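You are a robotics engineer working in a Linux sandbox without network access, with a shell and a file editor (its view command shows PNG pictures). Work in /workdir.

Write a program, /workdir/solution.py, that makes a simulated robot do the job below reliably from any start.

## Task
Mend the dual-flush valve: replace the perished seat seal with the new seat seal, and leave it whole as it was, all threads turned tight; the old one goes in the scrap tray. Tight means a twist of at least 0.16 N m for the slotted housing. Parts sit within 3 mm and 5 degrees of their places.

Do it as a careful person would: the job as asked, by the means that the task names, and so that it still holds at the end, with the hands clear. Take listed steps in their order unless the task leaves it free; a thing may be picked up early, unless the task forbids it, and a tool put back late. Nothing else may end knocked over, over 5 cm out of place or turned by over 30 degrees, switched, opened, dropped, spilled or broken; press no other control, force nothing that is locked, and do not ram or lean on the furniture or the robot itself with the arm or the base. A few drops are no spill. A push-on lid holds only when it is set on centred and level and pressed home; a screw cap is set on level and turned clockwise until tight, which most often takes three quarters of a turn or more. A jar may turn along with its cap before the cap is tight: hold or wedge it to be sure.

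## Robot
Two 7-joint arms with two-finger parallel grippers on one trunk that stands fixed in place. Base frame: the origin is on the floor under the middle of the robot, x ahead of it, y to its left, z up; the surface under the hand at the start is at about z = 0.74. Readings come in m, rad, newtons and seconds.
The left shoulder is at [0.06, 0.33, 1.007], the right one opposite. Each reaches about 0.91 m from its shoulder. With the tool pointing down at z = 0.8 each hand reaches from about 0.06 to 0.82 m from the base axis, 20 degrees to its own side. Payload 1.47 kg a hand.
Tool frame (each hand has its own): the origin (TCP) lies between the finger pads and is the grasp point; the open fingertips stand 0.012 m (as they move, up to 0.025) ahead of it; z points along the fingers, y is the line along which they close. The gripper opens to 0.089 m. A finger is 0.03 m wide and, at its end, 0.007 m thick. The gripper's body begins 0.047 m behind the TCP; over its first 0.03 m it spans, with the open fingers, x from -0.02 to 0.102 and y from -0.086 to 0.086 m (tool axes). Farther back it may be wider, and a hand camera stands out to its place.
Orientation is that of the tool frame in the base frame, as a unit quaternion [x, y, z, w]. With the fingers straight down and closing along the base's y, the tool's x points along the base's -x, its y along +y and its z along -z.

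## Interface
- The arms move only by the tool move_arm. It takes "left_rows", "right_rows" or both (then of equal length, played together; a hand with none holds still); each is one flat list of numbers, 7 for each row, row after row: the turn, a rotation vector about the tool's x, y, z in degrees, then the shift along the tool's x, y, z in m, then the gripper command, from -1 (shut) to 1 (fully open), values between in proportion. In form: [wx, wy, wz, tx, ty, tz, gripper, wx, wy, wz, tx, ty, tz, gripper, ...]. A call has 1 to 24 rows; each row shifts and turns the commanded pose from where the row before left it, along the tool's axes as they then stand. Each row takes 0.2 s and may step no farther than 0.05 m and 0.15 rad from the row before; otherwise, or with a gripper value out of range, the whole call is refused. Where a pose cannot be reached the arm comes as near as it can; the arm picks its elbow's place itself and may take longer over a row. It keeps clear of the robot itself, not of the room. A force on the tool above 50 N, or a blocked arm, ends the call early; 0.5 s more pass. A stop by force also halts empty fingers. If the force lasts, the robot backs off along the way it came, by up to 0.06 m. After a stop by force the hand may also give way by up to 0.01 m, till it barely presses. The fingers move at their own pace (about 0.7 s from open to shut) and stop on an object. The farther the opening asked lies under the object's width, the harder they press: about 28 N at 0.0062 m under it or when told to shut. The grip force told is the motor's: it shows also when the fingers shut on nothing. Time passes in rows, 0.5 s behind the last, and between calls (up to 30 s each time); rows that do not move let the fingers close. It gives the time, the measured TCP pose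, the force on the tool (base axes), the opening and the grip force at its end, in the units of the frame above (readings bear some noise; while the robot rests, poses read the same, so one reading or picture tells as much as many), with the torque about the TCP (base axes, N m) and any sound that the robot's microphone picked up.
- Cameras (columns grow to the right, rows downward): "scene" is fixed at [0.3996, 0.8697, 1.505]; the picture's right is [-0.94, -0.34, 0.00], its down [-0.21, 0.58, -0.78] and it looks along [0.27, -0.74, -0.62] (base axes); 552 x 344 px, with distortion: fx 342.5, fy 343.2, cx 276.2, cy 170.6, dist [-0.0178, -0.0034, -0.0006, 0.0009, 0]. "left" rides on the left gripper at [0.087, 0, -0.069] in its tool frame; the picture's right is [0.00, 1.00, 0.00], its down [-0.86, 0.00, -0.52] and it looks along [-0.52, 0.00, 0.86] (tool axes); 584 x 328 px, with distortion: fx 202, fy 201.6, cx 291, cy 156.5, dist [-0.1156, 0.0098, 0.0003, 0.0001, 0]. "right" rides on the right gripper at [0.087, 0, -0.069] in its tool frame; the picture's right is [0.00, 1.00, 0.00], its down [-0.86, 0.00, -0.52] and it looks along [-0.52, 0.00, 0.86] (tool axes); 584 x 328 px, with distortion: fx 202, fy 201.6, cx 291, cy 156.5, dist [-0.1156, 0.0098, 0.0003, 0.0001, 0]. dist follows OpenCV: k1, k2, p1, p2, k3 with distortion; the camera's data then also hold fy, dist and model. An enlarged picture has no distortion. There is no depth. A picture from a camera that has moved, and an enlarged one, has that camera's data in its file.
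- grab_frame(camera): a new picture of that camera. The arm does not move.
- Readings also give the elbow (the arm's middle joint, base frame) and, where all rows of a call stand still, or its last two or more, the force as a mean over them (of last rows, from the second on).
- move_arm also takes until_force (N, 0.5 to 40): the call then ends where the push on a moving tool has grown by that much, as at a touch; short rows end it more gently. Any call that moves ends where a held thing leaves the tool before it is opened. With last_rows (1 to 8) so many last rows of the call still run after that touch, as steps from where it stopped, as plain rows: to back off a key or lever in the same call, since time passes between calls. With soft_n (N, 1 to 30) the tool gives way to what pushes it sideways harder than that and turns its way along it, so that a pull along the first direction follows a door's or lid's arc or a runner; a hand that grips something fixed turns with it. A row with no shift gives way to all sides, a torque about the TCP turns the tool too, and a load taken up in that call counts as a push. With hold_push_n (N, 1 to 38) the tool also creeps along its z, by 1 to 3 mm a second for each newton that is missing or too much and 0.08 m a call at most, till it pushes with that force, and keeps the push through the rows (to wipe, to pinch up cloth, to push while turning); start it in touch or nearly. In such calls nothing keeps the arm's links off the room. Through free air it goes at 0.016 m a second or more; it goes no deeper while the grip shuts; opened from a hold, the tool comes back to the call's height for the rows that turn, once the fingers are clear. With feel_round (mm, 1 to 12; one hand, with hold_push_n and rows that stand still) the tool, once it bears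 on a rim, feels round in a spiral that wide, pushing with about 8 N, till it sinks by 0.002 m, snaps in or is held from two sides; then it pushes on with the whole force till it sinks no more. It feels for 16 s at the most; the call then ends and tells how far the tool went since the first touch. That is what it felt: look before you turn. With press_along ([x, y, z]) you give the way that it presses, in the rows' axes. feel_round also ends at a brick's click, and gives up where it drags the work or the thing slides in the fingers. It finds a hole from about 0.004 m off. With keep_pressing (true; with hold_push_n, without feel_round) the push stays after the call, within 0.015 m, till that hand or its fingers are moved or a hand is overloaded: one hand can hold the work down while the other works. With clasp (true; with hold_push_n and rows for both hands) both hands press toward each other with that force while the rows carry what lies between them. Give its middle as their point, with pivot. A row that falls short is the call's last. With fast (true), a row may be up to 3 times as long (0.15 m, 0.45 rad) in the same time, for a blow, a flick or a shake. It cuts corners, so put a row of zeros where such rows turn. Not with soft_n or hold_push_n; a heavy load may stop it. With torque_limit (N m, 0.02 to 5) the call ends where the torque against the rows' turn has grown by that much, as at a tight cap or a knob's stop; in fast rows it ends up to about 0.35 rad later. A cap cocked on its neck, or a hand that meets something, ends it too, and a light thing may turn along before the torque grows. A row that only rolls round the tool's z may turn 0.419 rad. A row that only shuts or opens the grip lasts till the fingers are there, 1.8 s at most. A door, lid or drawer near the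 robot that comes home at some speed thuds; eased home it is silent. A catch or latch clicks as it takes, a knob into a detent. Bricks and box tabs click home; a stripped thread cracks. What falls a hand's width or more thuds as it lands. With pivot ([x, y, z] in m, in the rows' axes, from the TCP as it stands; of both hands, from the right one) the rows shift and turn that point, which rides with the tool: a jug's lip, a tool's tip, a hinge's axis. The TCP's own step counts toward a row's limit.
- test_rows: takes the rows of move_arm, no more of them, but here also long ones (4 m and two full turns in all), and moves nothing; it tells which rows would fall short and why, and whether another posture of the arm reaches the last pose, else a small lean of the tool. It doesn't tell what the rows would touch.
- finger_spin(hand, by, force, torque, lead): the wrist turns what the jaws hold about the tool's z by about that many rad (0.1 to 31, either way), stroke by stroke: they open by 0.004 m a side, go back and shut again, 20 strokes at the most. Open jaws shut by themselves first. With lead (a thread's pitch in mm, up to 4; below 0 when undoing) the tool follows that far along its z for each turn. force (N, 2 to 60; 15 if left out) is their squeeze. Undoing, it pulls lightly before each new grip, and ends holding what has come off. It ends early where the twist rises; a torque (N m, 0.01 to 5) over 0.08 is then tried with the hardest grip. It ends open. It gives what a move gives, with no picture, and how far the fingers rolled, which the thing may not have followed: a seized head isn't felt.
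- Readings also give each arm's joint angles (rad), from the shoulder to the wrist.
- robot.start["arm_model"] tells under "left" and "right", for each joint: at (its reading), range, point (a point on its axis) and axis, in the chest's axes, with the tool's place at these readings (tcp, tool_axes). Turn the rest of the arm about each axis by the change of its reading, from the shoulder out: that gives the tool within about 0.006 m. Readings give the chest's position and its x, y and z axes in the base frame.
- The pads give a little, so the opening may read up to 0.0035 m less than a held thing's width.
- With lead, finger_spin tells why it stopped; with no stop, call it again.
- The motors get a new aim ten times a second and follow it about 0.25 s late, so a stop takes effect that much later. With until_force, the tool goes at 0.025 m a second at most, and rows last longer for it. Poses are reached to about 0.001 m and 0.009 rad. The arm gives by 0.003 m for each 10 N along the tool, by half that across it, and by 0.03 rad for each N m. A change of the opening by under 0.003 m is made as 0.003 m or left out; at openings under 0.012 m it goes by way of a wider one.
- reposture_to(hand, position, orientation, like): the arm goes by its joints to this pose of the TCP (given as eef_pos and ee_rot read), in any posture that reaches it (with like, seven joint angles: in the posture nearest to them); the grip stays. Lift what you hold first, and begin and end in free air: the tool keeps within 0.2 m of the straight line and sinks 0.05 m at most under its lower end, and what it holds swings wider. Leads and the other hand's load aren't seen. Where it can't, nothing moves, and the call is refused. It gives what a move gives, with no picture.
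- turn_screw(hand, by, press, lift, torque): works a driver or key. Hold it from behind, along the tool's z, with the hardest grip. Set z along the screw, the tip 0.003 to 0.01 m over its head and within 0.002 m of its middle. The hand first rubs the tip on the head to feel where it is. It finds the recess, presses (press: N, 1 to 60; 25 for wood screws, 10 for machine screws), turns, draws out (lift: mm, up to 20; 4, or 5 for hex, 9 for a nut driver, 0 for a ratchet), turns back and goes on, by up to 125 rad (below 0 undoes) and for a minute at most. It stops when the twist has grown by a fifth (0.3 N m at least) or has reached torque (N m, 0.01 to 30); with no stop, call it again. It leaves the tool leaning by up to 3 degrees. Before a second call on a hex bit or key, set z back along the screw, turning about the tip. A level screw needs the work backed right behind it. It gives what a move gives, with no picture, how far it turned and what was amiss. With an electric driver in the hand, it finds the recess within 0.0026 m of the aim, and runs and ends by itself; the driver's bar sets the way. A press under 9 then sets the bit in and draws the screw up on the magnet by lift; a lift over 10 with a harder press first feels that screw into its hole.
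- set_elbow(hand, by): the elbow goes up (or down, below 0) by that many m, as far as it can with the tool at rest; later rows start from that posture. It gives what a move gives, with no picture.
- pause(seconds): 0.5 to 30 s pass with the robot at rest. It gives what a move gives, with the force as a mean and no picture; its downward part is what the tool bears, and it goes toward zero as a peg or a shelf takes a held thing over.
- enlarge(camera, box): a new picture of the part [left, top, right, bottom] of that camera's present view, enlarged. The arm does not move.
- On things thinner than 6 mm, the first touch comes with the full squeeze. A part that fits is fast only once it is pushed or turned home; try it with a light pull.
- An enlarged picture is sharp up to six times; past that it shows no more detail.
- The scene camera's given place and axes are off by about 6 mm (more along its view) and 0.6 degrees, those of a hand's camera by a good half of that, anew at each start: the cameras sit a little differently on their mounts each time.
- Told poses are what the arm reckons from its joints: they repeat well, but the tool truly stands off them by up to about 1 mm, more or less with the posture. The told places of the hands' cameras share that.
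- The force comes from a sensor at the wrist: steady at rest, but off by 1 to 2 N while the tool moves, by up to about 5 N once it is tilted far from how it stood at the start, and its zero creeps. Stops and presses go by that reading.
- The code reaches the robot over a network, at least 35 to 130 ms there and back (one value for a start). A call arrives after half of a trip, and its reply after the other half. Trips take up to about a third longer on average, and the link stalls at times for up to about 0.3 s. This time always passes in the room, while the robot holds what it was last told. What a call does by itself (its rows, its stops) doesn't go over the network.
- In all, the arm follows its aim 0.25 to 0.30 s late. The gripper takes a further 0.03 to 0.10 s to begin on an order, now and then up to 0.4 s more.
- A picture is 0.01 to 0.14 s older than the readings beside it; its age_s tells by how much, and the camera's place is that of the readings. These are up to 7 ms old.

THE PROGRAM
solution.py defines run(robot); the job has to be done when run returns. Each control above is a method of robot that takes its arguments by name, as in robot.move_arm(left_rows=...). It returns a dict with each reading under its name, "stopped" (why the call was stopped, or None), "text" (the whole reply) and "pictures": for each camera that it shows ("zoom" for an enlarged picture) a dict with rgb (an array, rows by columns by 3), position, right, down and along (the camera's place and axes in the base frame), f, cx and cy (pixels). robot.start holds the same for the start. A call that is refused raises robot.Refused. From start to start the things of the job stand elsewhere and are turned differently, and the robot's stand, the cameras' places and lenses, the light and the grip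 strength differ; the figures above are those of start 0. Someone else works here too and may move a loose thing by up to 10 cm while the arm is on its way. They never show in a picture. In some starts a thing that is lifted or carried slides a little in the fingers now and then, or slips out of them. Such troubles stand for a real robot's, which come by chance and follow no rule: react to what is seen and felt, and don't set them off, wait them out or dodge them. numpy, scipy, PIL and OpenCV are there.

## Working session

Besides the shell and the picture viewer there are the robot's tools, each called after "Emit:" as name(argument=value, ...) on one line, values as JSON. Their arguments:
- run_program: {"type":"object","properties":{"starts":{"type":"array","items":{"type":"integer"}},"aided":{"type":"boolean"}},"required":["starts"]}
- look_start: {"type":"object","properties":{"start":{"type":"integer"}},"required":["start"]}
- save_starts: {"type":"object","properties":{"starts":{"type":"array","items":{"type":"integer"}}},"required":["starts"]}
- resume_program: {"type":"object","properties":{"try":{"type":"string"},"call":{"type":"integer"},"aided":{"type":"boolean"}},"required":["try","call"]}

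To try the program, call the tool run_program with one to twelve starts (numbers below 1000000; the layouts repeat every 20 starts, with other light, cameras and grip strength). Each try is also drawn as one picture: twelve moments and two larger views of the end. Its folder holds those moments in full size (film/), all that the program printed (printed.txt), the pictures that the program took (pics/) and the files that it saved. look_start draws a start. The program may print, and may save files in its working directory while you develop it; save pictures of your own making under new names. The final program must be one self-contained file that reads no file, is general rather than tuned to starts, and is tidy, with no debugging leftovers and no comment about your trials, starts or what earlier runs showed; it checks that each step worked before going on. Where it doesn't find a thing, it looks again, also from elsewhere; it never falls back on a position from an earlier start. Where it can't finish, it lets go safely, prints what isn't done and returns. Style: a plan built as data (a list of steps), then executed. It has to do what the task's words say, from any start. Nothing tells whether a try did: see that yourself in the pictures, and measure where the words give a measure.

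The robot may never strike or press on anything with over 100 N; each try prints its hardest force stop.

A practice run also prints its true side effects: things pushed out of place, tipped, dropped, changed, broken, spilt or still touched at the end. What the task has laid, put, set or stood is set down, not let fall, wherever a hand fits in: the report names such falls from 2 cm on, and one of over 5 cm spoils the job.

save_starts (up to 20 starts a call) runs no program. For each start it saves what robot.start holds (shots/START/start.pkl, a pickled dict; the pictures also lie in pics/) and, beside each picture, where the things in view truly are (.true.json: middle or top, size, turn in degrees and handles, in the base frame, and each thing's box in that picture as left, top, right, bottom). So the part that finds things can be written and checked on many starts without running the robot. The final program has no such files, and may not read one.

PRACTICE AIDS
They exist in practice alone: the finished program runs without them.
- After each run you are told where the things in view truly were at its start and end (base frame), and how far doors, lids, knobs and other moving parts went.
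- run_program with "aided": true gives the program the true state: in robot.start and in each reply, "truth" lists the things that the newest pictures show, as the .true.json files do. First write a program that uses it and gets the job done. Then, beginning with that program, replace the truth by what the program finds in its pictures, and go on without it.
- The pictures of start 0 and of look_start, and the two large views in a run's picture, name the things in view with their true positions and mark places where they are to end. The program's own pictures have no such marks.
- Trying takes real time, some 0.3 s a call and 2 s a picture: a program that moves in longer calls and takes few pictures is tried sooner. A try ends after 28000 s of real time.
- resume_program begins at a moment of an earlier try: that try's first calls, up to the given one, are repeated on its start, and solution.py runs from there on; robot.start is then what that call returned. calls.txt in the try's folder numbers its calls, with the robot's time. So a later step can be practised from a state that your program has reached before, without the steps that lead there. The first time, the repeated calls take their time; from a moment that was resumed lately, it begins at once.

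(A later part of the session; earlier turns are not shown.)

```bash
    def let_go(self, opening=None):
        self.arm.set_opening(opening or self.held.opening)
        self.held = None

    def held_base(self):
        return self.arm.position + self.arm.axes @ self.hold.base

    def stand_before_valve(self, part, level):
        """Bring the open hand to a little before where it would pinch a part on the tube."""
        arm = self.arm
        axes = arm.facing(self.tube, LEAN)
        position = pinch_place(part, self.tube + level * UP, axes)
        before = position - 0.06 * level_axes(axes)[:, 0]
        arm.opening = part.opening
        if apart(arm.position, before) > 0.01 or np.trace(axes.T @ arm.axes) < 2.99:
            self.travel(before, axes)
        self.descend(before)
        return position

    def pull_off(self, part):
        """Pinch a part on the tube and lift it over the tube's top."""
        arm, level = self.arm, self.on_tube[part]
        arm.creep(self.stand_before_valve(part, level))
        del self.on_tube[part]
        self.lying[part] = Fix(at_height(self.tube, self.table))
        self.close_on(part, self.tube + level * UP)
        if arm.feel(0.014 * UP, 25 if part is CAP else 14, 0.004):
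            self.let_go()
            self.on_tube[part] = level
            arm.shift(-0.06 * arm.ahead, 0.015)
            if part is HOUSING:
                self.unscrew(120)
            raise Mishap(f"the {part.name} doesn't come off")
        arm.shift((self.tube[2] + 0.018 - self.held_base()[2]) * UP, 0.012)
        self.gauge()
        if self.held_base()[2] < self.tube[2] + 0.008:
            arm.shift(0.012 * UP, 0.012)

    def pick_up(self, part):
        """Pinch a part that stands on the bench and lift it."""
        for _ in range(4):
            self.find_lying(part)
            near = self.lying[part].base
            self.use_best_for(near)
            axes = self.approach(part, near)
            self.arm.opening = part.opening
            waiting = pinch_place(part, near, axes) + self.standoff(part, axes)
            self.travel(waiting, axes)
            self.descend(waiting)
            found = self.measure(part, near)
            if found:
                break
        else:
            raise Mishap(f"the {part.name} isn't where it seemed to be")
        arm, self.lying[part] = self.arm, found
        position = pinch_place(part, found.base, axes)
        position[2] = max(position[2], pinch_place(part, at_height(found.base, self.table + 0.001 - part.pinch), axes)[2])
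        arm.creep(position + 0.004 * UP if part is HOUSING else at_height(position, arm.position[2]))
        arm.creep(position + 0.005 * UP, 4)
        if arm.feel(position - arm.position, 3, SLOW):
            arm.shift(0.001 * UP)
        self.close_on(part, found.base)
        arm.shift(0.016 * UP, 0.004)

    @staticmethod
    def standoff(part, axes):
        """From where the hand pinches a part to where its camera sees the part whole."""
        return level_axes(axes) @ ([-0.055, 0, 0.01] if part is HOUSING else [0, 0, 0.035 + part.shape.height / 4])

    def take(self, part):
        if part in self.lying and apart(self.lying[part].base, self.tube) < 0.045:
            self.use(self.main)
            self.stand_before_valve(part, part.seat)
            found = self.measure_on_tube(part, 0.02)
            if found:
                self.on_tube[part] = found.base[2] - self.tube[2]
                del self.lying[part]
        if part in self.on_tube:
            self.pull_off(part)
        else:
            self.pick_up(part)

    def lower_onto(self, base, axes):
        """Carry the held part to a place and bring it down until it rests there."""
        arm = self.arm
        position = base - axes @ self.hold.base
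        self.travel(position, axes)
        self.descend(position + 0.014 * UP)
        for _ in range(3):
            arm.feel((position[2] - (0.002 if self.held.squeeze else 0.005) - arm.position[2]) * UP, 2.5, SLOW)
            if arm.position[2] < position[2] + 0.005:
                return
        raise Mishap(f"something is under the {self.held.name}")

    def set_down(self):
        """Stand the held part on a free spot of the table."""
        arm, part = self.arm, self.held
        spot = self.free_spot(part)
        axes = self.approach(part, spot)
        self.lower_onto(spot, axes)
        self.lying[part] = Fix(at_height(self.held_base(), self.table))
        self.let_go()
        arm.creep(arm.position + self.standoff(part, axes))
        found = self.measure(part, self.lying[part].base)
        if not found:
            raise Mishap(f"the {part.name} doesn't stand where it was set down")
        self.lying[part] = found

    def slip_on(self):
        """Lower the held part over the tube to its seat and leave it there."""
        arm, part = self.arm, self.held
        axes = arm.facing(self.tube, LEAN)
        over = self.tube + 0.014 * UP - axes @ self.hold.base
        self.travel(over, axes)
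        arm.creep(over)
        view, tube = self.gauge(), Fix(self.tube, level_axes(axes))
        if part is not HOUSING:
            grid = self.tube + lattice((0, 0, 1), (-0.003, 0.003, 0.001), (-0.003, 0.003, 0.001)) @ tube.axes.T
            seen = fit(view, TUBE, match(view, TUBE, None, grid, tube.axes, 0.001), [0.001, 0.002, 0.002], prior=tube)
            tube = seen if seen.quality > 0.7 else tube
        for _ in range(2):
            arm.creep(arm.position + tube.base + 0.004 * UP - self.held_base(), pace=SLOW)
        self.slide_down(tube.base[2] + part.seat)
        self.on_tube[part] = part.seat
        self.let_go()
        arm.shift(0.003 * UP)
        arm.shift(-0.06 * arm.ahead, 0.015)

    def slide_down(self, seat):
        """Lower the held part to this height, giving way to whatever pushes it sideways."""
        arm, part = self.arm, self.held
        unloaded, stalls = arm.read("contact_force"), 0
        snug = seat + (0.009 if part is CAP else 0.003)
        while arm.feel((snug - self.held_base()[2]) * UP, 5, 0.003) and self.held_base()[2] > snug:
            push = (arm.read("contact_force") - unloaded) * [1, 1, 0]
            stalls += 1
            if stalls > 8:
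                raise Mishap(f"the {part.name} catches on its way down")
            arm.shift(0.0007 * push / max(np.linalg.norm(push), 0.5) + 0.0005 * UP)
        press, beyond = (18, 0.008) if part is CAP else (2.5, 0.0015) if part.squeeze else (5, 0.004)
        arm.feel((seat - beyond - self.held_base()[2]) * UP, press, 0.002)

    # -------- the thread

    def straddle(self):
        """Put the open fingers round the housing from above; gives the height at which the palm meets the tube."""
        self.use(self.main)
        arm = self.arm
        axes = arm.facing(self.tube, 0)
        ahead, entry = level_axes(axes)[:, 0], self.tube - 0.037 * UP
        arm.opening, self.wound = 0.079, 0.0
        if apart(arm.position, entry - 0.07 * ahead) > 0.03:
            self.travel(entry - 0.07 * ahead, arm.facing(self.tube, 30))
        arm.move((entry - 0.07 * ahead + 0.013 * UP, arm.facing(self.tube, 20)), (entry - 0.05 * ahead, axes))
        arm.creep(entry, 8)
        arm.opening = 0.072
        for _ in range(3):
            touched = arm.feel((self.tube[2] - 0.053 - arm.position[2]) * UP, 2.5, 0.002)
            if abs(arm.position[2] - (self.tube[2] - 0.046)) < 0.0035 and touched:
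                return arm.position[2]
        raise Mishap("the palm doesn't find the tube's top")

    def wind(self, goal, pace=20, lead=0.0, **limit):
        """Roll the wrist to this angle (degrees, clockwise from above); True if the limit ended it."""
        before, turn = self.arm.axes, goal - self.wound
        try:
            return self.arm.roll(turn, pace, lead, **limit)
        finally:
            rolled = math.degrees(math.atan2(self.arm.axes[:, 0] @ before[:, 1], self.arm.axes[:, 0] @ before[:, 0]))
            self.wound += turn / 2 + (rolled - turn / 2 + 180) % 360 - 180

    def grip_housing(self, angle, height):
        arm = self.arm
        arm.shift((height - arm.position[2]) * UP)
        self.wind(angle)
        arm.shift(at_height(self.tube, height) - arm.position)
        arm.set_opening(0.0)
        if abs(arm.gap - HOUSING.width) > 0.003:
            raise Mishap("the fingers missed the housing")

    def unstraddle(self):
        arm = self.arm
        arm.set_opening(0.079)
        arm.shift((self.tube[2] - 0.037 - arm.position[2]) * UP)
        self.wind(0.0)
        back = arm.position - 0.07 * arm.ahead
        arm.move((back, arm.axes), (back - 0.01 * arm.ahead + 0.02 * UP, arm.facing(self.tube, LEAN)), pace=0.015)

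    def stroke_ends(self):
        """The wrist angles between which it turns the housing: anticlockwise end first."""
        return (-STROKE, 0.0) if self.main.outward > 0 else (0.0, STROKE)

    # -------- the plan's actions

    def survey(self):
        start = [View(self.robot.start["pictures"][camera]) for camera in ("left", "right", "scene")]
        for arm in self.arms:
            self.rest(arm)
        middle = np.array([0.6, 0.0, self.table])
        tube = self.first_seen(self.spot_valve, self.views_from(start, middle), "valve")
        self.main = min(self.arms, key=lambda arm: apart(arm.shoulder, tube))
        self.use(self.main)
        self.bench_view = self.overlook(at_height(tube, self.table) - [0.17, 0, 0])
        views = [self.bench_view, *start]
        self.tray = self.first_seen(self.spot_tray, self.views_from(views, tube), "scrap tray")
        seal = self.first_seen(lambda view: self.spot_part(view, NEW_SEAL), self.views_from(views, tube), NEW_SEAL.name)
        self.lying[NEW_SEAL], self.board = seal, seal.base
        self.use(self.main)
        axes = self.arm.facing(tube, LEAN)
        frame = level_axes(axes)
        for back, up, doubt in ((0.09, 0.075, 0.024), (0.045, 0.015, 0.006)):
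            position = pinch_place(CAP, tube + CAP.seat * UP, axes) + frame @ [-back, 0, up]
            if up > 0.05:
                self.travel(position, axes)
            self.arm.move((position, axes), pace=0.02)
            view = self.arm.look(tube - 0.02 * UP, 0.04 + doubt)
            grid = tube + CAP.seat * UP + lattice(*[(-doubt, doubt, doubt / 8)] * 3) @ frame.T
            cap = match(view, CAP.shape, CAP.colour, grid, frame, 0.0015 + doubt / 24)
            found = best_fit(view, VALVE_HEAD, Fix(cap.base - CAP.seat * UP, frame), [0.02] * 3)
            if cap.quality < 0.6 or found.quality < 0.7:
                raise Mishap("the valve's head isn't where it seemed to be")
            tube = found.base
        self.tube, self.table = tube, tube[2] - TUBE_HEIGHT

    def park(self, part):
        """Take a part off the valve and stand it on the table."""
        self.take(part)
        self.set_down()

    def unscrew(self, degrees=THREAD_TURN):
        palm = self.straddle()
        low, high = self.stroke_ends()
        for done in np.arange(0, degrees, STROKE):
            self.grip_housing(high, palm + 0.002)
            self.wind(high - 25, 4, THREAD_PITCH)
            self.wind(max(low, high - (degrees - done)), lead=THREAD_PITCH)
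            self.arm.set_opening(0.072)
        self.unstraddle()

    def scrap(self, part):
        """Lay a part in the scrap tray."""
        self.use_best_for(self.tray)
        self.take(part)
        arm = self.arm
        self.find_tray()
        axes = self.approach(part, self.tray + 0.004 * UP, 32)
        self.lower_onto(self.tray + 0.006 * UP, axes)
        self.lying[part] = Fix(self.tray + 0.004 * UP)
        self.let_go(part.width + 0.008)
        arm.creep(arm.position + 0.04 * UP)
        self.check_scrapped(part)

    def check_scrapped(self, part):
        self.use_best_for(self.tray)
        self.arm.opening = FULL_GAP
        self.find_tray()
        found = self.spot_part(self.arm.look(self.tray, 0.1), part, self.tray)
        if not found or apart(found.base, self.tray) > 0.06:
            raise Mishap(f"the {part.name} isn't seen in the scrap tray")

    def refit(self, part):
        """Put a part on the valve and see that it sits in its place."""
        self.take(part)
        self.slip_on()
        if part is not HOUSING:
            self.check_seated(part)

    def check_seated(self, part):
        found = self.measure_on_tube(part)
        if not found:
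            del self.on_tube[part]
            self.lying[part] = Fix(at_height(self.tube, self.table))
            raise Mishap(f"the {part.name} isn't seen on the valve")
        level = found.base[2] - self.tube[2]
        if abs(level - part.seat) > 0.0025 or found.tilt > 6:
            self.on_tube[part] = max(level, part.seat)
            raise Mishap(f"the {part.name} isn't down on its seat")

    def tighten(self):
        arm = self.main
        palm = self.straddle()
        low, high = self.stroke_ends()
        for _ in range(6):
            self.grip_housing(low, palm + 0.004)
            unloaded = arm.read("ft_torque")[2]
            if self.wind(high, 12, THREAD_PITCH, torque_limit=0.1):
                for _ in range(16):
                    if abs(arm.read("ft_torque")[2] - unloaded) > TIGHT:
                        self.unstraddle()
                        return
                    self.wind(self.wound + 2.5)
            arm.set_opening(0.072)
        self.unstraddle()
        raise Mishap("the housing doesn't come tight")

    def stand_clear(self):
        self.rise()
        self.rest(self.arm)

    def regain(self):
        """After a mishap: end with the hand empty and up in the clear, having set down what it still held."""
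        arm = self.arm
        if self.held:
            part, last = self.held, at_height(self.held_base(), self.table)
            arm.feel(0.02 * UP, 15)
            self.rise()
            try:
                self.gauge()
            except Mishap:
                if part.squeeze or abs(arm.gap - part.width) > 0.003:
                    self.let_go()
                    self.lying[part] = Fix(last)
                    return
            self.set_down()
        elif self.tube is not None and apart(arm.position, self.tube) < 0.02 and arm.axes[2, 2] < -0.99:
            self.unstraddle()
        else:
            arm.feel(0.03 * UP, 15)
        self.rise()


# ---------------------------------------------------------------- the plan

TRIES = 5
PLAN = [
    ("find the valve, the new seal and the scrap tray", Job.survey),
    ("take off the top cap", Job.park, CAP),
    ("take off the stop collar", Job.park, COLLAR),
    ("unscrew the housing", Job.unscrew),
    ("take off the housing", Job.park, HOUSING),
    ("take off the ballast ring", Job.park, RING),
    ("take off the float", Job.park, FLOAT),
    ("take off the lift disc", Job.park, DISC),
    ("lay the perished seal in the scrap tray", Job.scrap, OLD_SEAL),
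    ("fit the new seal", Job.refit, NEW_SEAL),
    ("fit the lift disc", Job.refit, DISC),
    ("fit the float", Job.refit, FLOAT),
    ("fit the ballast ring", Job.refit, RING),
    ("fit the housing", Job.refit, HOUSING),
    ("screw the housing tight", Job.tighten),
    ("fit the stop collar", Job.refit, COLLAR),
    ("press on the top cap", Job.refit, CAP),
    ("take the hands clear", Job.stand_clear),
]


def attempt(job, title, action, *parts):
    """Carry out a step, trying again after a mishap; True if it was done."""
    for _ in range(TRIES):
        try:
            action(job, *parts)
            return True
        except (Mishap, job.robot.Refused) as mishap:
            print(f"Trouble while trying to {title}: {mishap}")
        for _ in range(TRIES):
            try:
                job.regain()
                break
            except (Mishap, job.robot.Refused) as mishap:
                print(f"Trouble while getting clear: {mishap}")
    return False


def run(robot):
    job = Job(robot)
    for number, step in enumerate(PLAN):
        if not attempt(job, *step):
            attempt(job, *PLAN[-1])
            print("Not done: " + "; ".join(title for title, *_ in PLAN[number:-1]))
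            return
    print("The valve is mended.")
E
python3 - <<'E'
s=open('/workdir/dev/p1.py').read()
s=s.replace('''        self.rgb = picture["rgb"].astype(np.float32)
''','''        self.picture, self.rgb = picture, picture["rgb"].astype(np.float32)
''').replace('''TIGHT = 0.27 ''','''STROKE = 245            # degrees that the wrist turns the housing in one grip
TIGHT = 0.27 ''')
open('/workdir/dev/p1.py','w').write(s)
E
cat > dev/wrap.py <<'E'


# ---- development wrapper
import pickle, traceback, time as _time
_LOG=[]; _CALLS=[]; _T={}; _S=dict(t=0,job=None,step='')
def _mm(v): return np.round(np.asarray(v)*1e3,1).tolist()
class _Spy:
    def __init__(s,r): s.r=r; s.start=r.start; s.Refused=r.Refused; s.note(r.start)
    def note(s,rep):
        _S['seen']={t['name'] for t in rep.get('truth',[])}
        for t in rep.get('truth',[]): _T[t['name']]=t
    def __getattr__(s,n):
        f=getattr(s.r,n)
        def g(**k):
            rep=f(**k)
            if rep.get('pictures'): s.note(rep)
            if 't' in rep: _S['t']=rep['t']
            ex=[l for l in rep['text'].split('\n') if not l.startswith(('t:','left_','right_','chest','left joints','right joints','stopped in')) and 'stops so far' not in l] if n in('move_arm','reposture_to') else []
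            if n=='reposture_to' or (n=='test_rows' and rep['every row is in reach'] is not True): ex=[n,rep['text'][:150] if n=='test_rows' else '']
            if rep.get('stopped') and 'as was asked' not in rep['stopped']: ex.append(rep['stopped'][:200])
            if ex: print(f"   ! t={_S['t']}",ex)
            _CALLS.append((n,_S['step'],{a:b for a,b in k.items() if 'rows' not in a},{a:b for a,b in rep.items() if a not in('pictures','truth')}))
            for c,p in (rep.get('pictures') or {}).items():
                j=_S['job']; a=j.arm
                _LOG.append(dict(step=_S['step'],t=_S['t'],pic=p,truth={t['name']:t for t in rep.get('truth',[])},pose=(a.position,a.axes),mount=a.mount,gap=a.gap,call=len(_CALLS),tag=traceback.extract_stack()[-3].name))
            return rep
        return g
def _true(part):
    t=_T.get(part.name)
    if t is None or 'centre' not in t: return None,None
    return np.array(t['centre'])-part.shape.height/2*UP,t
def _rep(tag,job,part,fix):
    B,t=_true(part); F=level_axes(job.arm.axes)
    if fix is None: print(f"  {tag} {part.name[:9]} t={_S['t']} NONE true={t and (t['centre'],t['tilt'])} seen={part.name in _S['seen']}"); return
    if _LOG: _LOG[-1].setdefault('fix',[]).append((part.name,fix.base,fix.axes,fix.quality))
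    print(f"  {tag} {part.name[:9]} t={_S['t']} q={fix.quality:.2f} tilt={fix.tilt:.1f}"+(f" err={_mm(F.T@(fix.base-B))} T={t['tilt']} yaw={t['yaw']}" if B is not None else f" at={_mm(fix.base)}"))
def _hook(name,after):
    f=getattr(Job,name)
    def g(job,*a,**k):
        r=f(job,*a,**k); after(job,r,*a); return r
    setattr(Job,name,g)
_hook('measure',lambda j,r,p,*a:_rep('near',j,p,r))
_hook('measure_on_tube',lambda j,r,p,*a:(_rep('seat',j,p,r),r and print('     level',_mm(r.base[2]-j.tube[2]-p.seat))))
_hook('spot_part',lambda j,r,v,p,*a:_rep('spot',j,p,r))
def _g(j,r):
    a=j.arm; F=level_axes(a.axes); _rep('hand',j,j.held,Fix(j.held_base(),a.axes@j.hold.axes,j.hold.quality))
    print('     slide',_mm(F.T@(a.position-pinch_place(j.held,j.held_base(),a.axes))*-1),'gap',a.gap,'gf',a.read('gripper_force'))
_hook('gauge',_g)
_hook('spot_tray',lambda j,r,*a:print('  tray',r is not None and 'scrap' in _T and _mm((r-_T['scrap']['top'])[:2])))
_hook('free_spot',lambda j,r,*a:print('  spot at',np.round(r[:2]-j.tube[:2],2)))
_hook('slide_down',lambda j,r,seat:print('  down',_mm(j.held_base()[2]-seat),j.arm.read('contact_force'),'stops',sum(1 for c in _CALLS[-25:] if c[1]==_S['step'] and c[3].get('stopped'))))
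_hook('straddle',lambda j,r:print('  palm',_mm(r-j.tube[2]),j.arm.read('joint angles').round(2).tolist()))
_un=Job.unstraddle
def _u(j): print('  unstraddle wound',round(j.wound,1),'T',j.arm.read('ft_torque'),'grips',sum(1 for c in _CALLS if c[1]==_S['step'] and 'torque_limit' in c[2])); _un(j)
Job.unstraddle=_u
_attempt=attempt
def attempt(job,title,action,*parts):
    _S['job']=job; _S['step']=title; print(f"# {title} t={_S['t']}")
    r=_attempt(job,title,action,*parts)
    if action.__name__=='survey' and r and 'top cap' in _T: print('  tube err',_mm(level_axes(job.arm.axes).T@(job.tube-[*_T['top cap']['centre'][:2],0.979])),job.arm.side)
    return r
_run=run
def run(robot):
    import io,contextlib
    spy=_Spy(robot); buf=io.StringIO()
    try:
        with contextlib.redirect_stdout(buf):
            try: _run(spy)
            except Exception: print(traceback.format_exc())
    finally:
        open('dev.txt','w').write(buf.getvalue()); pickle.dump(_LOG,open('log.pkl','wb')); pickle.dump(_CALLS,open('calls.pkl','wb'))
        L=buf.getvalue().split('\n'); print('\n'.join([l[:170] for l in L if l.startswith(('Trouble','Not done','The valve')) or 'Error' in l][-8:]))
E
cat > dev/mk.sh <<'E'
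cd /workdir; cat dev/p1.py dev/p2.py > dev/main.py; if [ "$1" = final ]; then cp dev/main.py solution.py; else cat dev/main.py dev/wrap.py > solution.py; fi; python3 -m py_compile solution.py && echo ok
E
sh dev/mk.sh
```

```text
ok
```

Emit:
run_program(starts=[20], aided=true)

```text
start 20: the program ran to its end; ended at 64 s after 111 calls; force stops 0; side effects: dv cap is still touched; picture: runs/016_start20/film.png
truly, at the start (base frame, m): new seat seal middle [0.623, 0.455, 0.76], turned -83.0 degrees; stop collar middle [0.61, 0.16, 0.934], turned -90.0 degrees; slotted housing middle [0.61, 0.16, 0.865], turned -90.0 degrees; top cap middle [0.61, 0.16, 0.974], turned -90.0 degrees; scrap top [0.612, -0.101, 0.744], turned -57.0 degrees
truly, at the end (base frame, m): new seat seal middle [0.623, 0.455, 0.76], turned -83.0 degrees; lift disc middle [0.61, 0.16, 0.837], turned -90.0 degrees; stop collar middle [0.61, 0.16, 0.934], turned -90.0 degrees; slotted housing middle [0.61, 0.16, 0.865], turned -90.0 degrees; top cap middle [0.608, 0.16, 1.398], turned -90.0 degrees; perished seat seal middle [0.61, 0.16, 0.825], turned -90.0 degrees; scrap top [0.612, -0.101, 0.744], turned -57.0 degrees
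Trouble while trying to take off the top cap: the hand can't get at the place of the top cap
Trouble while getting clear: the hand can't get at the place of the top cap
Trouble while getting clear: a pose was out of reach
Trouble while getting clear: a pose was out of reach
Trouble while getting clear: a pose was out of reach
Trouble while getting clear: a pose was out of reach
KeyError: Part(name='top cap', colour='blue', shape=Shape(drums=((0.0155, 0.0, 0.022, 0.0005, 0.003),), bore=0.0), seat=-0.016, width=0.031, pinch=0.002, squeeze=0.0)
```

```bash
cd /workdir && ls dev runs && cat dev/p1.py
```

```text
dev:
collect.py
e1.py
e10.py
e11.py
e2.py
e3.py
e4.py
e5.py
e6.py
e7.py
e8.py
e9.py
lib.py
logmont.py
main.py
mk.sh
mont.py
off.py
p1.py
p2.py
t1.py
t2.py
t3.py
t4.py
t5.py
t6.py
t7.py
t8.py
t9.py
vis.py
wrap.py

runs:
002_start0
003_start0
004_start0
005_start0
006_start0
007_start0
008_start0
009_start0
010_start0
011_start0
012_start0
013_start6
014_start13
014_start6
015_start0
016_start20
"""Mend a dual-flush valve: strip it, swap its seat seal and build it up again.

Every loose part is a ring or a cup on the valve's upright tube. The hand carries each one leaning
forward and pinched near the fingers' lowest corner, so that the gripper's body passes the tube
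and its camera sees the part side on. Parts are found by colour and then measured by laying their
outlines on the edges of the picture. Only the housing's thread is worked from above.
"""
import math
from dataclasses import dataclass, field

import cv2
import numpy as np
from scipy.ndimage import gaussian_filter1d
from scipy.spatial.transform import Rotation

# ---------------------------------------------------------------- geometry

UP = np.array([0.0, 0.0, 1.0])
FINGERS_DOWN = np.diag([-1.0, 1.0, -1.0])


def unit(v):
    return v / np.maximum(np.linalg.norm(v, axis=-1, keepdims=True), 1e-12)


def spin(rotvec):
    return Rotation.from_rotvec(rotvec).as_matrix()


def ramp(x, zero, one):
    return np.clip((x - zero) / (one - zero), 0.0, 1.0)


def apart(a, b):
    """The distance between places, heights left aside."""
    return np.linalg.norm((np.asarray(a) - b)[..., :2], axis=-1)


def at_height(point, z):
    return np.array([point[0], point[1], z])


def tool_axes(yaw, lean):
    """The fingers point down, leaning forward by lean towards the heading yaw (degrees)."""
    return spin(UP * math.radians(yaw)) @ spin([0, -math.radians(lean), 0]) @ FINGERS_DOWN


def level_axes(axes):
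    """Ahead, sideways and up, for a tool whose fingers close level."""
    side = unit(axes[:, 1] * [1, 1, 0])
    return np.column_stack([np.cross(side, UP), side, UP])


def lattice(*spans):
    """All combinations of the (first, last, step) spans, one to a row."""
    ticks = [np.arange(first, last + step / 2, step) for first, last, step in spans]
    return np.stack(np.meshgrid(*ticks, indexing="ij"), -1).reshape(-1, len(spans))


@dataclass
class Fix:
    """Where a thing is: its origin, its axes, and the share of its edges that a picture bears out."""
    base: np.ndarray
    axes: np.ndarray = field(default_factory=lambda: np.eye(3))
    quality: float = 0.0

    @property
    def axis(self):
        return self.axes[:, 2]

    @property
    def tilt(self):
        return math.degrees(math.acos(np.clip(self.axis[2], -1, 1)))


@dataclass(frozen=True)
class Shape:
    """Coaxial drums (radius, bottom, top, rounding below, rounding above), maybe with a bore on top.

    A rounding of None marks an end that runs on into something else and so has no edge."""
    drums: tuple
    bore: float = 0.0

    @property
    def radius(self):
        return max(drum[0] for drum in self.drums)

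    @property
    def height(self):
        return max(drum[2] for drum in self.drums)

    def edges(self, base, axes, eye, count=14):
        """Points on the outline seen from eye, their tangents, their outward sides, which are in sight."""
        axis, base = axes[:, 2], np.asarray(base, float)[..., None, :]
        height = np.sum((eye - base) * axis, -1, keepdims=True)
        across = eye - base - height * axis
        span = np.maximum(np.linalg.norm(across, axis=-1, keepdims=True), 1e-9)
        near, side = across / span, np.cross(axis, across / span)
        steps = ((np.arange(count) + 0.5) / count)[:, None]
        found = []

        def radial(angle):
            return np.cos(angle) * near + np.sin(angle) * side

        def add(points, tangents, outward, swell=0.0):
            normals = unit(np.cross(tangents, points - eye))
            normals *= np.where(np.sum(normals * outward, -1, keepdims=True) < 0, -1, 1)
            found.append((points + swell * normals, tangents + 0 * points, normals))

        for radius, low, high, soft_low, soft_high in self.drums:
            limb = np.arccos(np.minimum(radius / span, 1.0))
            for level, soft, sign in ((low, soft_low, -1), (high, soft_high, 1)):
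                if soft is not None:
                    facing = (height - level) * sign > 0
                    out = radial(np.where(facing, limb + steps * 2 * (np.pi - limb), (2 * steps - 1) * limb))
                    add(base + (radius - soft) * out + (level - sign * soft) * axis,
                        np.cross(axis, out), out + sign * axis, soft)
            if high - low > 0.002:
                levels = np.linspace(low + (soft_low or 0), high - (soft_high or 0),
                                     2 + min(count, int((high - low) * count / 0.04)))
                for out in (radial(limb), radial(-limb)):
                    add(base + radius * out + (levels[1:, None] + levels[:-1, None]) / 2 * axis, axis, out)
        if self.bore:
            out = radial(steps * 2 * np.pi)
            add(base + self.bore * out + self.height * axis, np.cross(axis, out), -out)
        points, tangents, normals = (np.concatenate(group, -2) for group in zip(*found))
        return points, tangents, normals, ~self.hides(points + 0.0005 * normals - base, axis, eye - base)

    def hides(self, points, axis, eye):
        """Which of the points one of the drums hides from eye."""
        hidden = np.zeros(points.shape[:-1], bool)
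        if len(self.drums) == 1:
            return hidden
        rays = eye - points
        rise, level = rays @ axis + 1e-12, points @ axis
        flat_points, flat_rays = points - level[..., None] * axis, rays - rise[..., None] * axis
        closest = -np.sum(flat_points * flat_rays, -1) / np.sum(flat_rays ** 2, -1)
        for radius, low, high, soft_low, soft_high in self.drums:
            soft = 0.3 * max(soft_low or 0, soft_high or 0)
            ends = (np.array([low + soft, high - soft]) - level[..., None]) / rise[..., None]
            enter, leave = np.maximum(ends.min(-1), 0), ends.max(-1)
            within = flat_points + np.clip(closest, enter, leave)[..., None] * flat_rays
            hidden |= (leave > enter) & (np.linalg.norm(within, axis=-1) < radius - soft)
        return hidden


class OpenFingers:
    """The straight edges of the wide open fingers as their own camera sees them, in the tool's axes."""
    # Each edge of the finger on the +y side: its two ends and its outward side, in mm.
    LINES = np.array([[[14.5, 52.6, 9.0], [14.5, 52.6, -3.5], [0, 1, 0]],
                      [[14.5, 53.4, -7.0], [14.5, 53.4, -16.0], [0, 1, 0]],
                      [[14.5, 47.2, 10.7], [14.5, 50.7, 10.7], [0, 0, 1]],
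                      [[10.0, 44.75, 10.8], [-10.0, 44.75, 10.8], [0, -1, 0]],
                      [[-14.5, 44.4, 6.0], [-14.5, 44.4, -22.0], [0, -1, 0]]]) / 1000

    def edges(self, base, axes, eye, count=10):
        lines = np.concatenate([self.LINES, self.LINES * [1, -1, 1]]) @ axes.T
        first, last, outward = np.repeat(lines, count, 0).transpose(1, 0, 2)
        steps = np.tile(np.linspace(0, 1, count), len(lines))[:, None]
        points = np.asarray(base)[..., None, :] + first + steps * (last - first)
        normals = unit(np.cross(last - first, points - eye))
        normals *= np.where(np.sum(normals * outward, -1, keepdims=True) < 0, -1, 1)
        return points, unit(last - first) + 0 * points, normals, np.ones(points.shape[:-1], bool)


# ---------------------------------------------------------------- pictures

GAMMA = 2.2
# Each colour: its hue's middle and half width (degrees), its least and most saturation.
COLOURS = {"blue": (217, 20, 0.40, 2.0), "yellow": (48, 14, 0.45, 2.0), "green": (132, 25, 0.34, 2.0),
           "red": (2, 11, 0.42, 2.0), "orange": (16, 9, 0.45, 2.0), "brown": (32, 22, 0.22, 0.66)}


def sample(image, uv):
    """The image's values at an array of pixel places."""
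    flat = uv.reshape(-1, 2).astype(np.float32)
    padded = np.resize(flat, (len(flat) // 1024 + 1, 1024, 2))
    values = cv2.remap(image, padded, None, cv2.INTER_LINEAR, borderMode=cv2.BORDER_REPLICATE)
    return values.reshape(-1, *image.shape[2:])[:len(flat)].reshape(*uv.shape[:-1], *image.shape[2:])


class View:
    """A picture, with the place and the axes (right, down, along) of its camera."""

    def __init__(self, picture, eye=None, axes=None):
        self.picture, self.rgb = picture, picture["rgb"].astype(np.float32)
        self.eye = np.array(picture["position"]) if eye is None else eye
        self.axes = np.column_stack([picture[k] for k in ("right", "down", "along")]) if axes is None else axes
        self.focal = np.array([picture["f"], picture.get("fy", picture["f"])])
        self.middle = np.array([picture["cx"], picture["cy"]])
        self.lens = picture.get("dist", np.zeros(5))
        self.size = np.array(self.rgb.shape[1::-1])
        self.grain = max(1.0, picture["f"] / 260)  # pixels to the finest step worth looking at
        self.smooth = cv2.GaussianBlur(self.rgb, (0, 0), 0.6 * self.grain)

    def project(self, points):
        local = (np.asarray(points) - self.eye) @ self.axes
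        x, y = np.moveaxis(local[..., :2] / np.maximum(local[..., 2:], 1e-3), -1, 0)
        k1, k2, p1, p2, k3 = self.lens
        r2 = np.minimum(x * x + y * y, 6.0)
        k = 1 + r2 * (k1 + r2 * (k2 + r2 * k3))
        bent = [x * k + 2 * p1 * x * y + p2 * (r2 + 2 * x * x), y * k + 2 * p2 * x * y + p1 * (r2 + 2 * y * y)]
        return np.stack(bent, -1) * self.focal + self.middle

    def shows(self, uv, margin=2):
        return np.all((uv >= margin) & (uv <= self.size - 1 - margin), axis=-1)

    def tint(self, colour):
        """How well each pixel suits a colour, from 0 to 1."""
        hue, saturation, value = np.moveaxis(cv2.cvtColor(self.smooth / 255, cv2.COLOR_RGB2HSV), -1, 0)
        if colour in ("grey", "table"):
            red, green, blue = np.moveaxis(np.log(self.smooth + 3), -1, 0)
            greenness = green - (red + blue) / 2
            bare = (greenness > 0.1) & (saturation < 0.33) & (value > 0.18)
            usual = float(np.median(greenness[bare])) if bare.mean() > 0.05 else 0.16
            likeness = (ramp(greenness, usual - 0.035, usual - 0.085) * ramp(greenness, -0.12, -0.06)
                        if colour == "grey" else ramp(np.abs(greenness - usual), 0.09, 0.06))
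            return likeness * ramp(saturation, 0.38, 0.3) * ramp(value, 0.12, 0.2)
        middle, width, least, most = COLOURS[colour]
        return (ramp(np.abs((hue - middle + 180) % 360 - 180), width + 3, width - 3) * ramp(value, 0.02, 0.06)
                * ramp(saturation, least - 0.08, least + 0.08) * ramp(saturation, most + 0.05, most - 0.05))


def match(view, shape, colour, bases, axes=np.eye(3), slack=0.002):
    """The one of the bases at which the shape stands out best, by colour or else by plain contrast."""
    image = view.tint(colour) if colour else view.smooth
    if colour and len(bases) > 3000:
        radius, _, top = shape.drums[0][:3]
        spots = view.project(bases + axes @ [radius - 0.003, 0, top - 0.0005])
        liking = sample(image, spots) * view.shows(spots)
        bases = bases[np.argsort(-liking)[:int(np.clip(np.sum(liking > 0.3), 1, 12000))]]
    scores = []
    for some in np.array_split(bases, len(bases) // 1500 + 1):
        points, _, normals, seen = shape.edges(some, axes, view.eye, 8)
        inner, outer = view.project(points - slack * normals), view.project(points + slack * normals)
        step = sample(image, inner) - sample(image, outer)
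        step = step if colour else ramp(np.linalg.norm(step, axis=-1), 6, 45)
        counted = seen & view.shows(outer)
        scores.append(np.sum(step * counted, -1) / np.maximum(counted.sum(-1), 0.7 * seen.sum(-1)))
    scores = np.concatenate(scores)
    close = (scores > scores.max() - 0.03) & (np.linalg.norm(bases - bases[scores.argmax()], axis=1) < 4 * slack)
    return Fix(bases[close].mean(0), axes, float(scores.max()))


def feel_edges(view, points, tangents, reach):
    """For each model point: its pixel, its normal, how far along that the picture's edge lies, its weight."""
    uv = view.project(points)
    along = unit(view.project(points + 1e-4 * tangents) - uv)
    out = along[:, ::-1] * [1, -1]
    steps = np.arange(-int(2 * reach + 8), int(2 * reach + 8) + 1) * 0.5
    grid = steps[None, :, None, None] * out[:, None, None] + np.array([[-1], [0], [1]]) * along[:, None, None]
    profile = sample(view.rgb, uv[:, None, None] + view.grain * grid).mean(2)
    # An edge is chosen as the eye would see it, but placed in linear light, where blur doesn't shift it.
    strength, sharp = (2 * np.linalg.norm(gaussian_filter1d(values, 1.4, axis=1, order=1), axis=-1)
                       for values in (profile, (profile / 255) ** GAMMA))
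    peaks = (strength >= np.roll(strength, 1, 1)) & (strength > np.roll(strength, -1, 1)) & (np.abs(steps) <= reach)
    merit = peaks * np.sqrt(strength) * np.exp(-0.5 * (steps / (0.6 * reach)) ** 2)
    each, best = np.arange(len(uv)), np.clip(merit.argmax(1), 2, len(steps) - 3)
    weight = ramp(strength[each, best], 1.5, 6.0) * (merit.max(1) > 0)
    best += np.argmax([sharp[each, best + k] for k in (-1, 0, 1)], 0) - 1
    before, peak, after = (sharp[each, best + k] for k in (-1, 0, 1))
    fine = np.clip(0.5 * (before - after) / np.minimum(before - 2 * peak + after, -1e-9), -0.7, 0.7)
    return uv, out, steps[best] + 0.5 * fine, weight


def fit(view, shape, guess, shifts, turns=(0, 0, 0), prior=None):
    """Shift and turn a shape until its edges lie on those of the picture.

    shifts (m) and turns (degrees) tell how far it may lie from the prior, along the prior's axes."""
    prior = prior or guess
    spread = np.maximum(np.r_[shifts, np.radians(turns)], 1e-7)
    frame, base, axes, quality = prior.axes, guess.base, guess.axes, 0.0
    for reach in (4, 3, 2.5, 2, 1.5, 1.5):
        points, tangents, _, seen = shape.edges(base, axes, view.eye)
        seen &= view.shows(view.project(points), 3 * view.grain)
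        if seen.sum() < 10:
            return Fix(base, axes)
        points = points[seen]
        uv, out, miss, weight = feel_edges(view, points, tangents[seen], reach)
        moves = list(frame.T) + [np.cross(turn, points - base) for turn in frame.T]
        slope = np.stack([np.sum((view.project(points + 1e-5 * move) - uv) * out, -1) for move in moves], -1)
        slope *= spread / (1e-5 * view.grain)
        turned = Rotation.from_matrix(axes @ frame.T).as_rotvec()
        off, step = np.r_[(base - prior.base) @ frame, turned @ frame] / spread, np.zeros(6)
        for width in np.array([0.7, 0.45, 0.3, 0.25]) * reach:
            trust = weight / (1 + ((miss - slope @ step) / width) ** 2) ** 2
            step = np.linalg.solve(slope.T @ (slope * trust[:, None]) + np.eye(6), slope.T @ (trust * miss) - off)
        quality = float(np.mean(weight * (np.abs(miss - slope @ step) < 0.8)))
        base, axes = base + frame @ (step * spread)[:3], spin(frame @ (step * spread)[3:]) @ axes
    return Fix(base, axes, quality)


def best_fit(view, shape, guess, shifts, turns=(0, 0, 0), prior=None):
    """The best of several fits begun a little apart, since a highlight can draw one astray."""
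    nudges = np.array([[0, 0, 0], [0, 0, 0.002], [0, 0, -0.002], [0.003, 0, 0], [-0.003, 0, 0]])
    fits = [fit(view, shape, Fix(guess.base + guess.axes @ nudge, guess.axes), shifts, turns, prior or guess)
            for nudge in nudges]
    return max(fits, key=lambda found: found.quality - 0.03 * (found is not fits[0]))


# ---------------------------------------------------------------- the valve's parts

@dataclass(frozen=True)
class Part:
    name: str
    colour: str
    shape: Shape
    seat: float            # the height of its bottom on the valve, from the tube's top
    width: float           # where it is pinched
    pinch: float           # the height of the fingers' lowest corner over its bottom
    squeeze: float = 0.0   # the opening asked for to hold it; rubber is held lightly

    @property
    def opening(self):
        return 2 * self.shape.radius + 0.018


def drum(radius, height, rounding=0.0005):
    return Shape(((radius, 0.0, height, 0.0005, rounding),))


CAP = Part("top cap", "blue", drum(0.0155, 0.022, 0.003), -0.016, 0.031, 0.002)
COLLAR = Part("stop collar", "yellow", drum(0.019, 0.018), -0.054, 0.038, 0.0015)
HOUSING = Part("slotted housing", "grey", Shape(((0.029, 0.034, 0.12, None, 0.0055), (0.0296, 0.0, 0.018, 0.0, None))),
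               -0.169, 0.058, 0.078)
RING = Part("ballast ring", "grey", drum(0.018, 0.012), -0.094, 0.036, 0.0015)
FLOAT = Part("half-flush float", "green", drum(0.0225, 0.04), -0.134, 0.045, 0.008)
DISC = Part("lift disc", "red", Shape(((0.023, 0.0, 0.006, 0.0005, 0.0005), (0.016, 0.006, 0.016, None, 0.0005))),
            -0.150, 0.032, 0.0075)
OLD_SEAL = Part("perished seat seal", "brown", drum(0.024, 0.008), -0.158, 0.048, -0.002, 0.0445)
NEW_SEAL = Part("new seat seal", "orange", drum(0.024, 0.008), -0.158, 0.048, -0.003, 0.0445)

TUBE = Shape(((0.011, -0.03, 0.0, None, 0.0005),))
VALVE_HEAD = Shape(((0.0155, -0.016, 0.006, 0.0005, 0.003), (0.011, -0.036, -0.016, None, None),
                    (0.019, -0.054, -0.036, 0.0005, 0.0005)))
RING_FACE = Shape(((0.018, 0.0115, 0.012, 0.0, 0.0),), bore=0.0125)  # its sides only mirror the table
TRAY = drum(0.07, 0.035, 0.003)

TABLE = 0.74
TUBE_HEIGHT = 0.239     # of its top over the table
PEDESTAL = 0.016        # of the new seal's bottom over the table
THREAD_PITCH = 0.0025
THREAD_TURN = 735       # degrees from tight to free
STROKE = 245            # degrees that the wrist turns the housing in one grip
TIGHT = 0.27            # N m
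```

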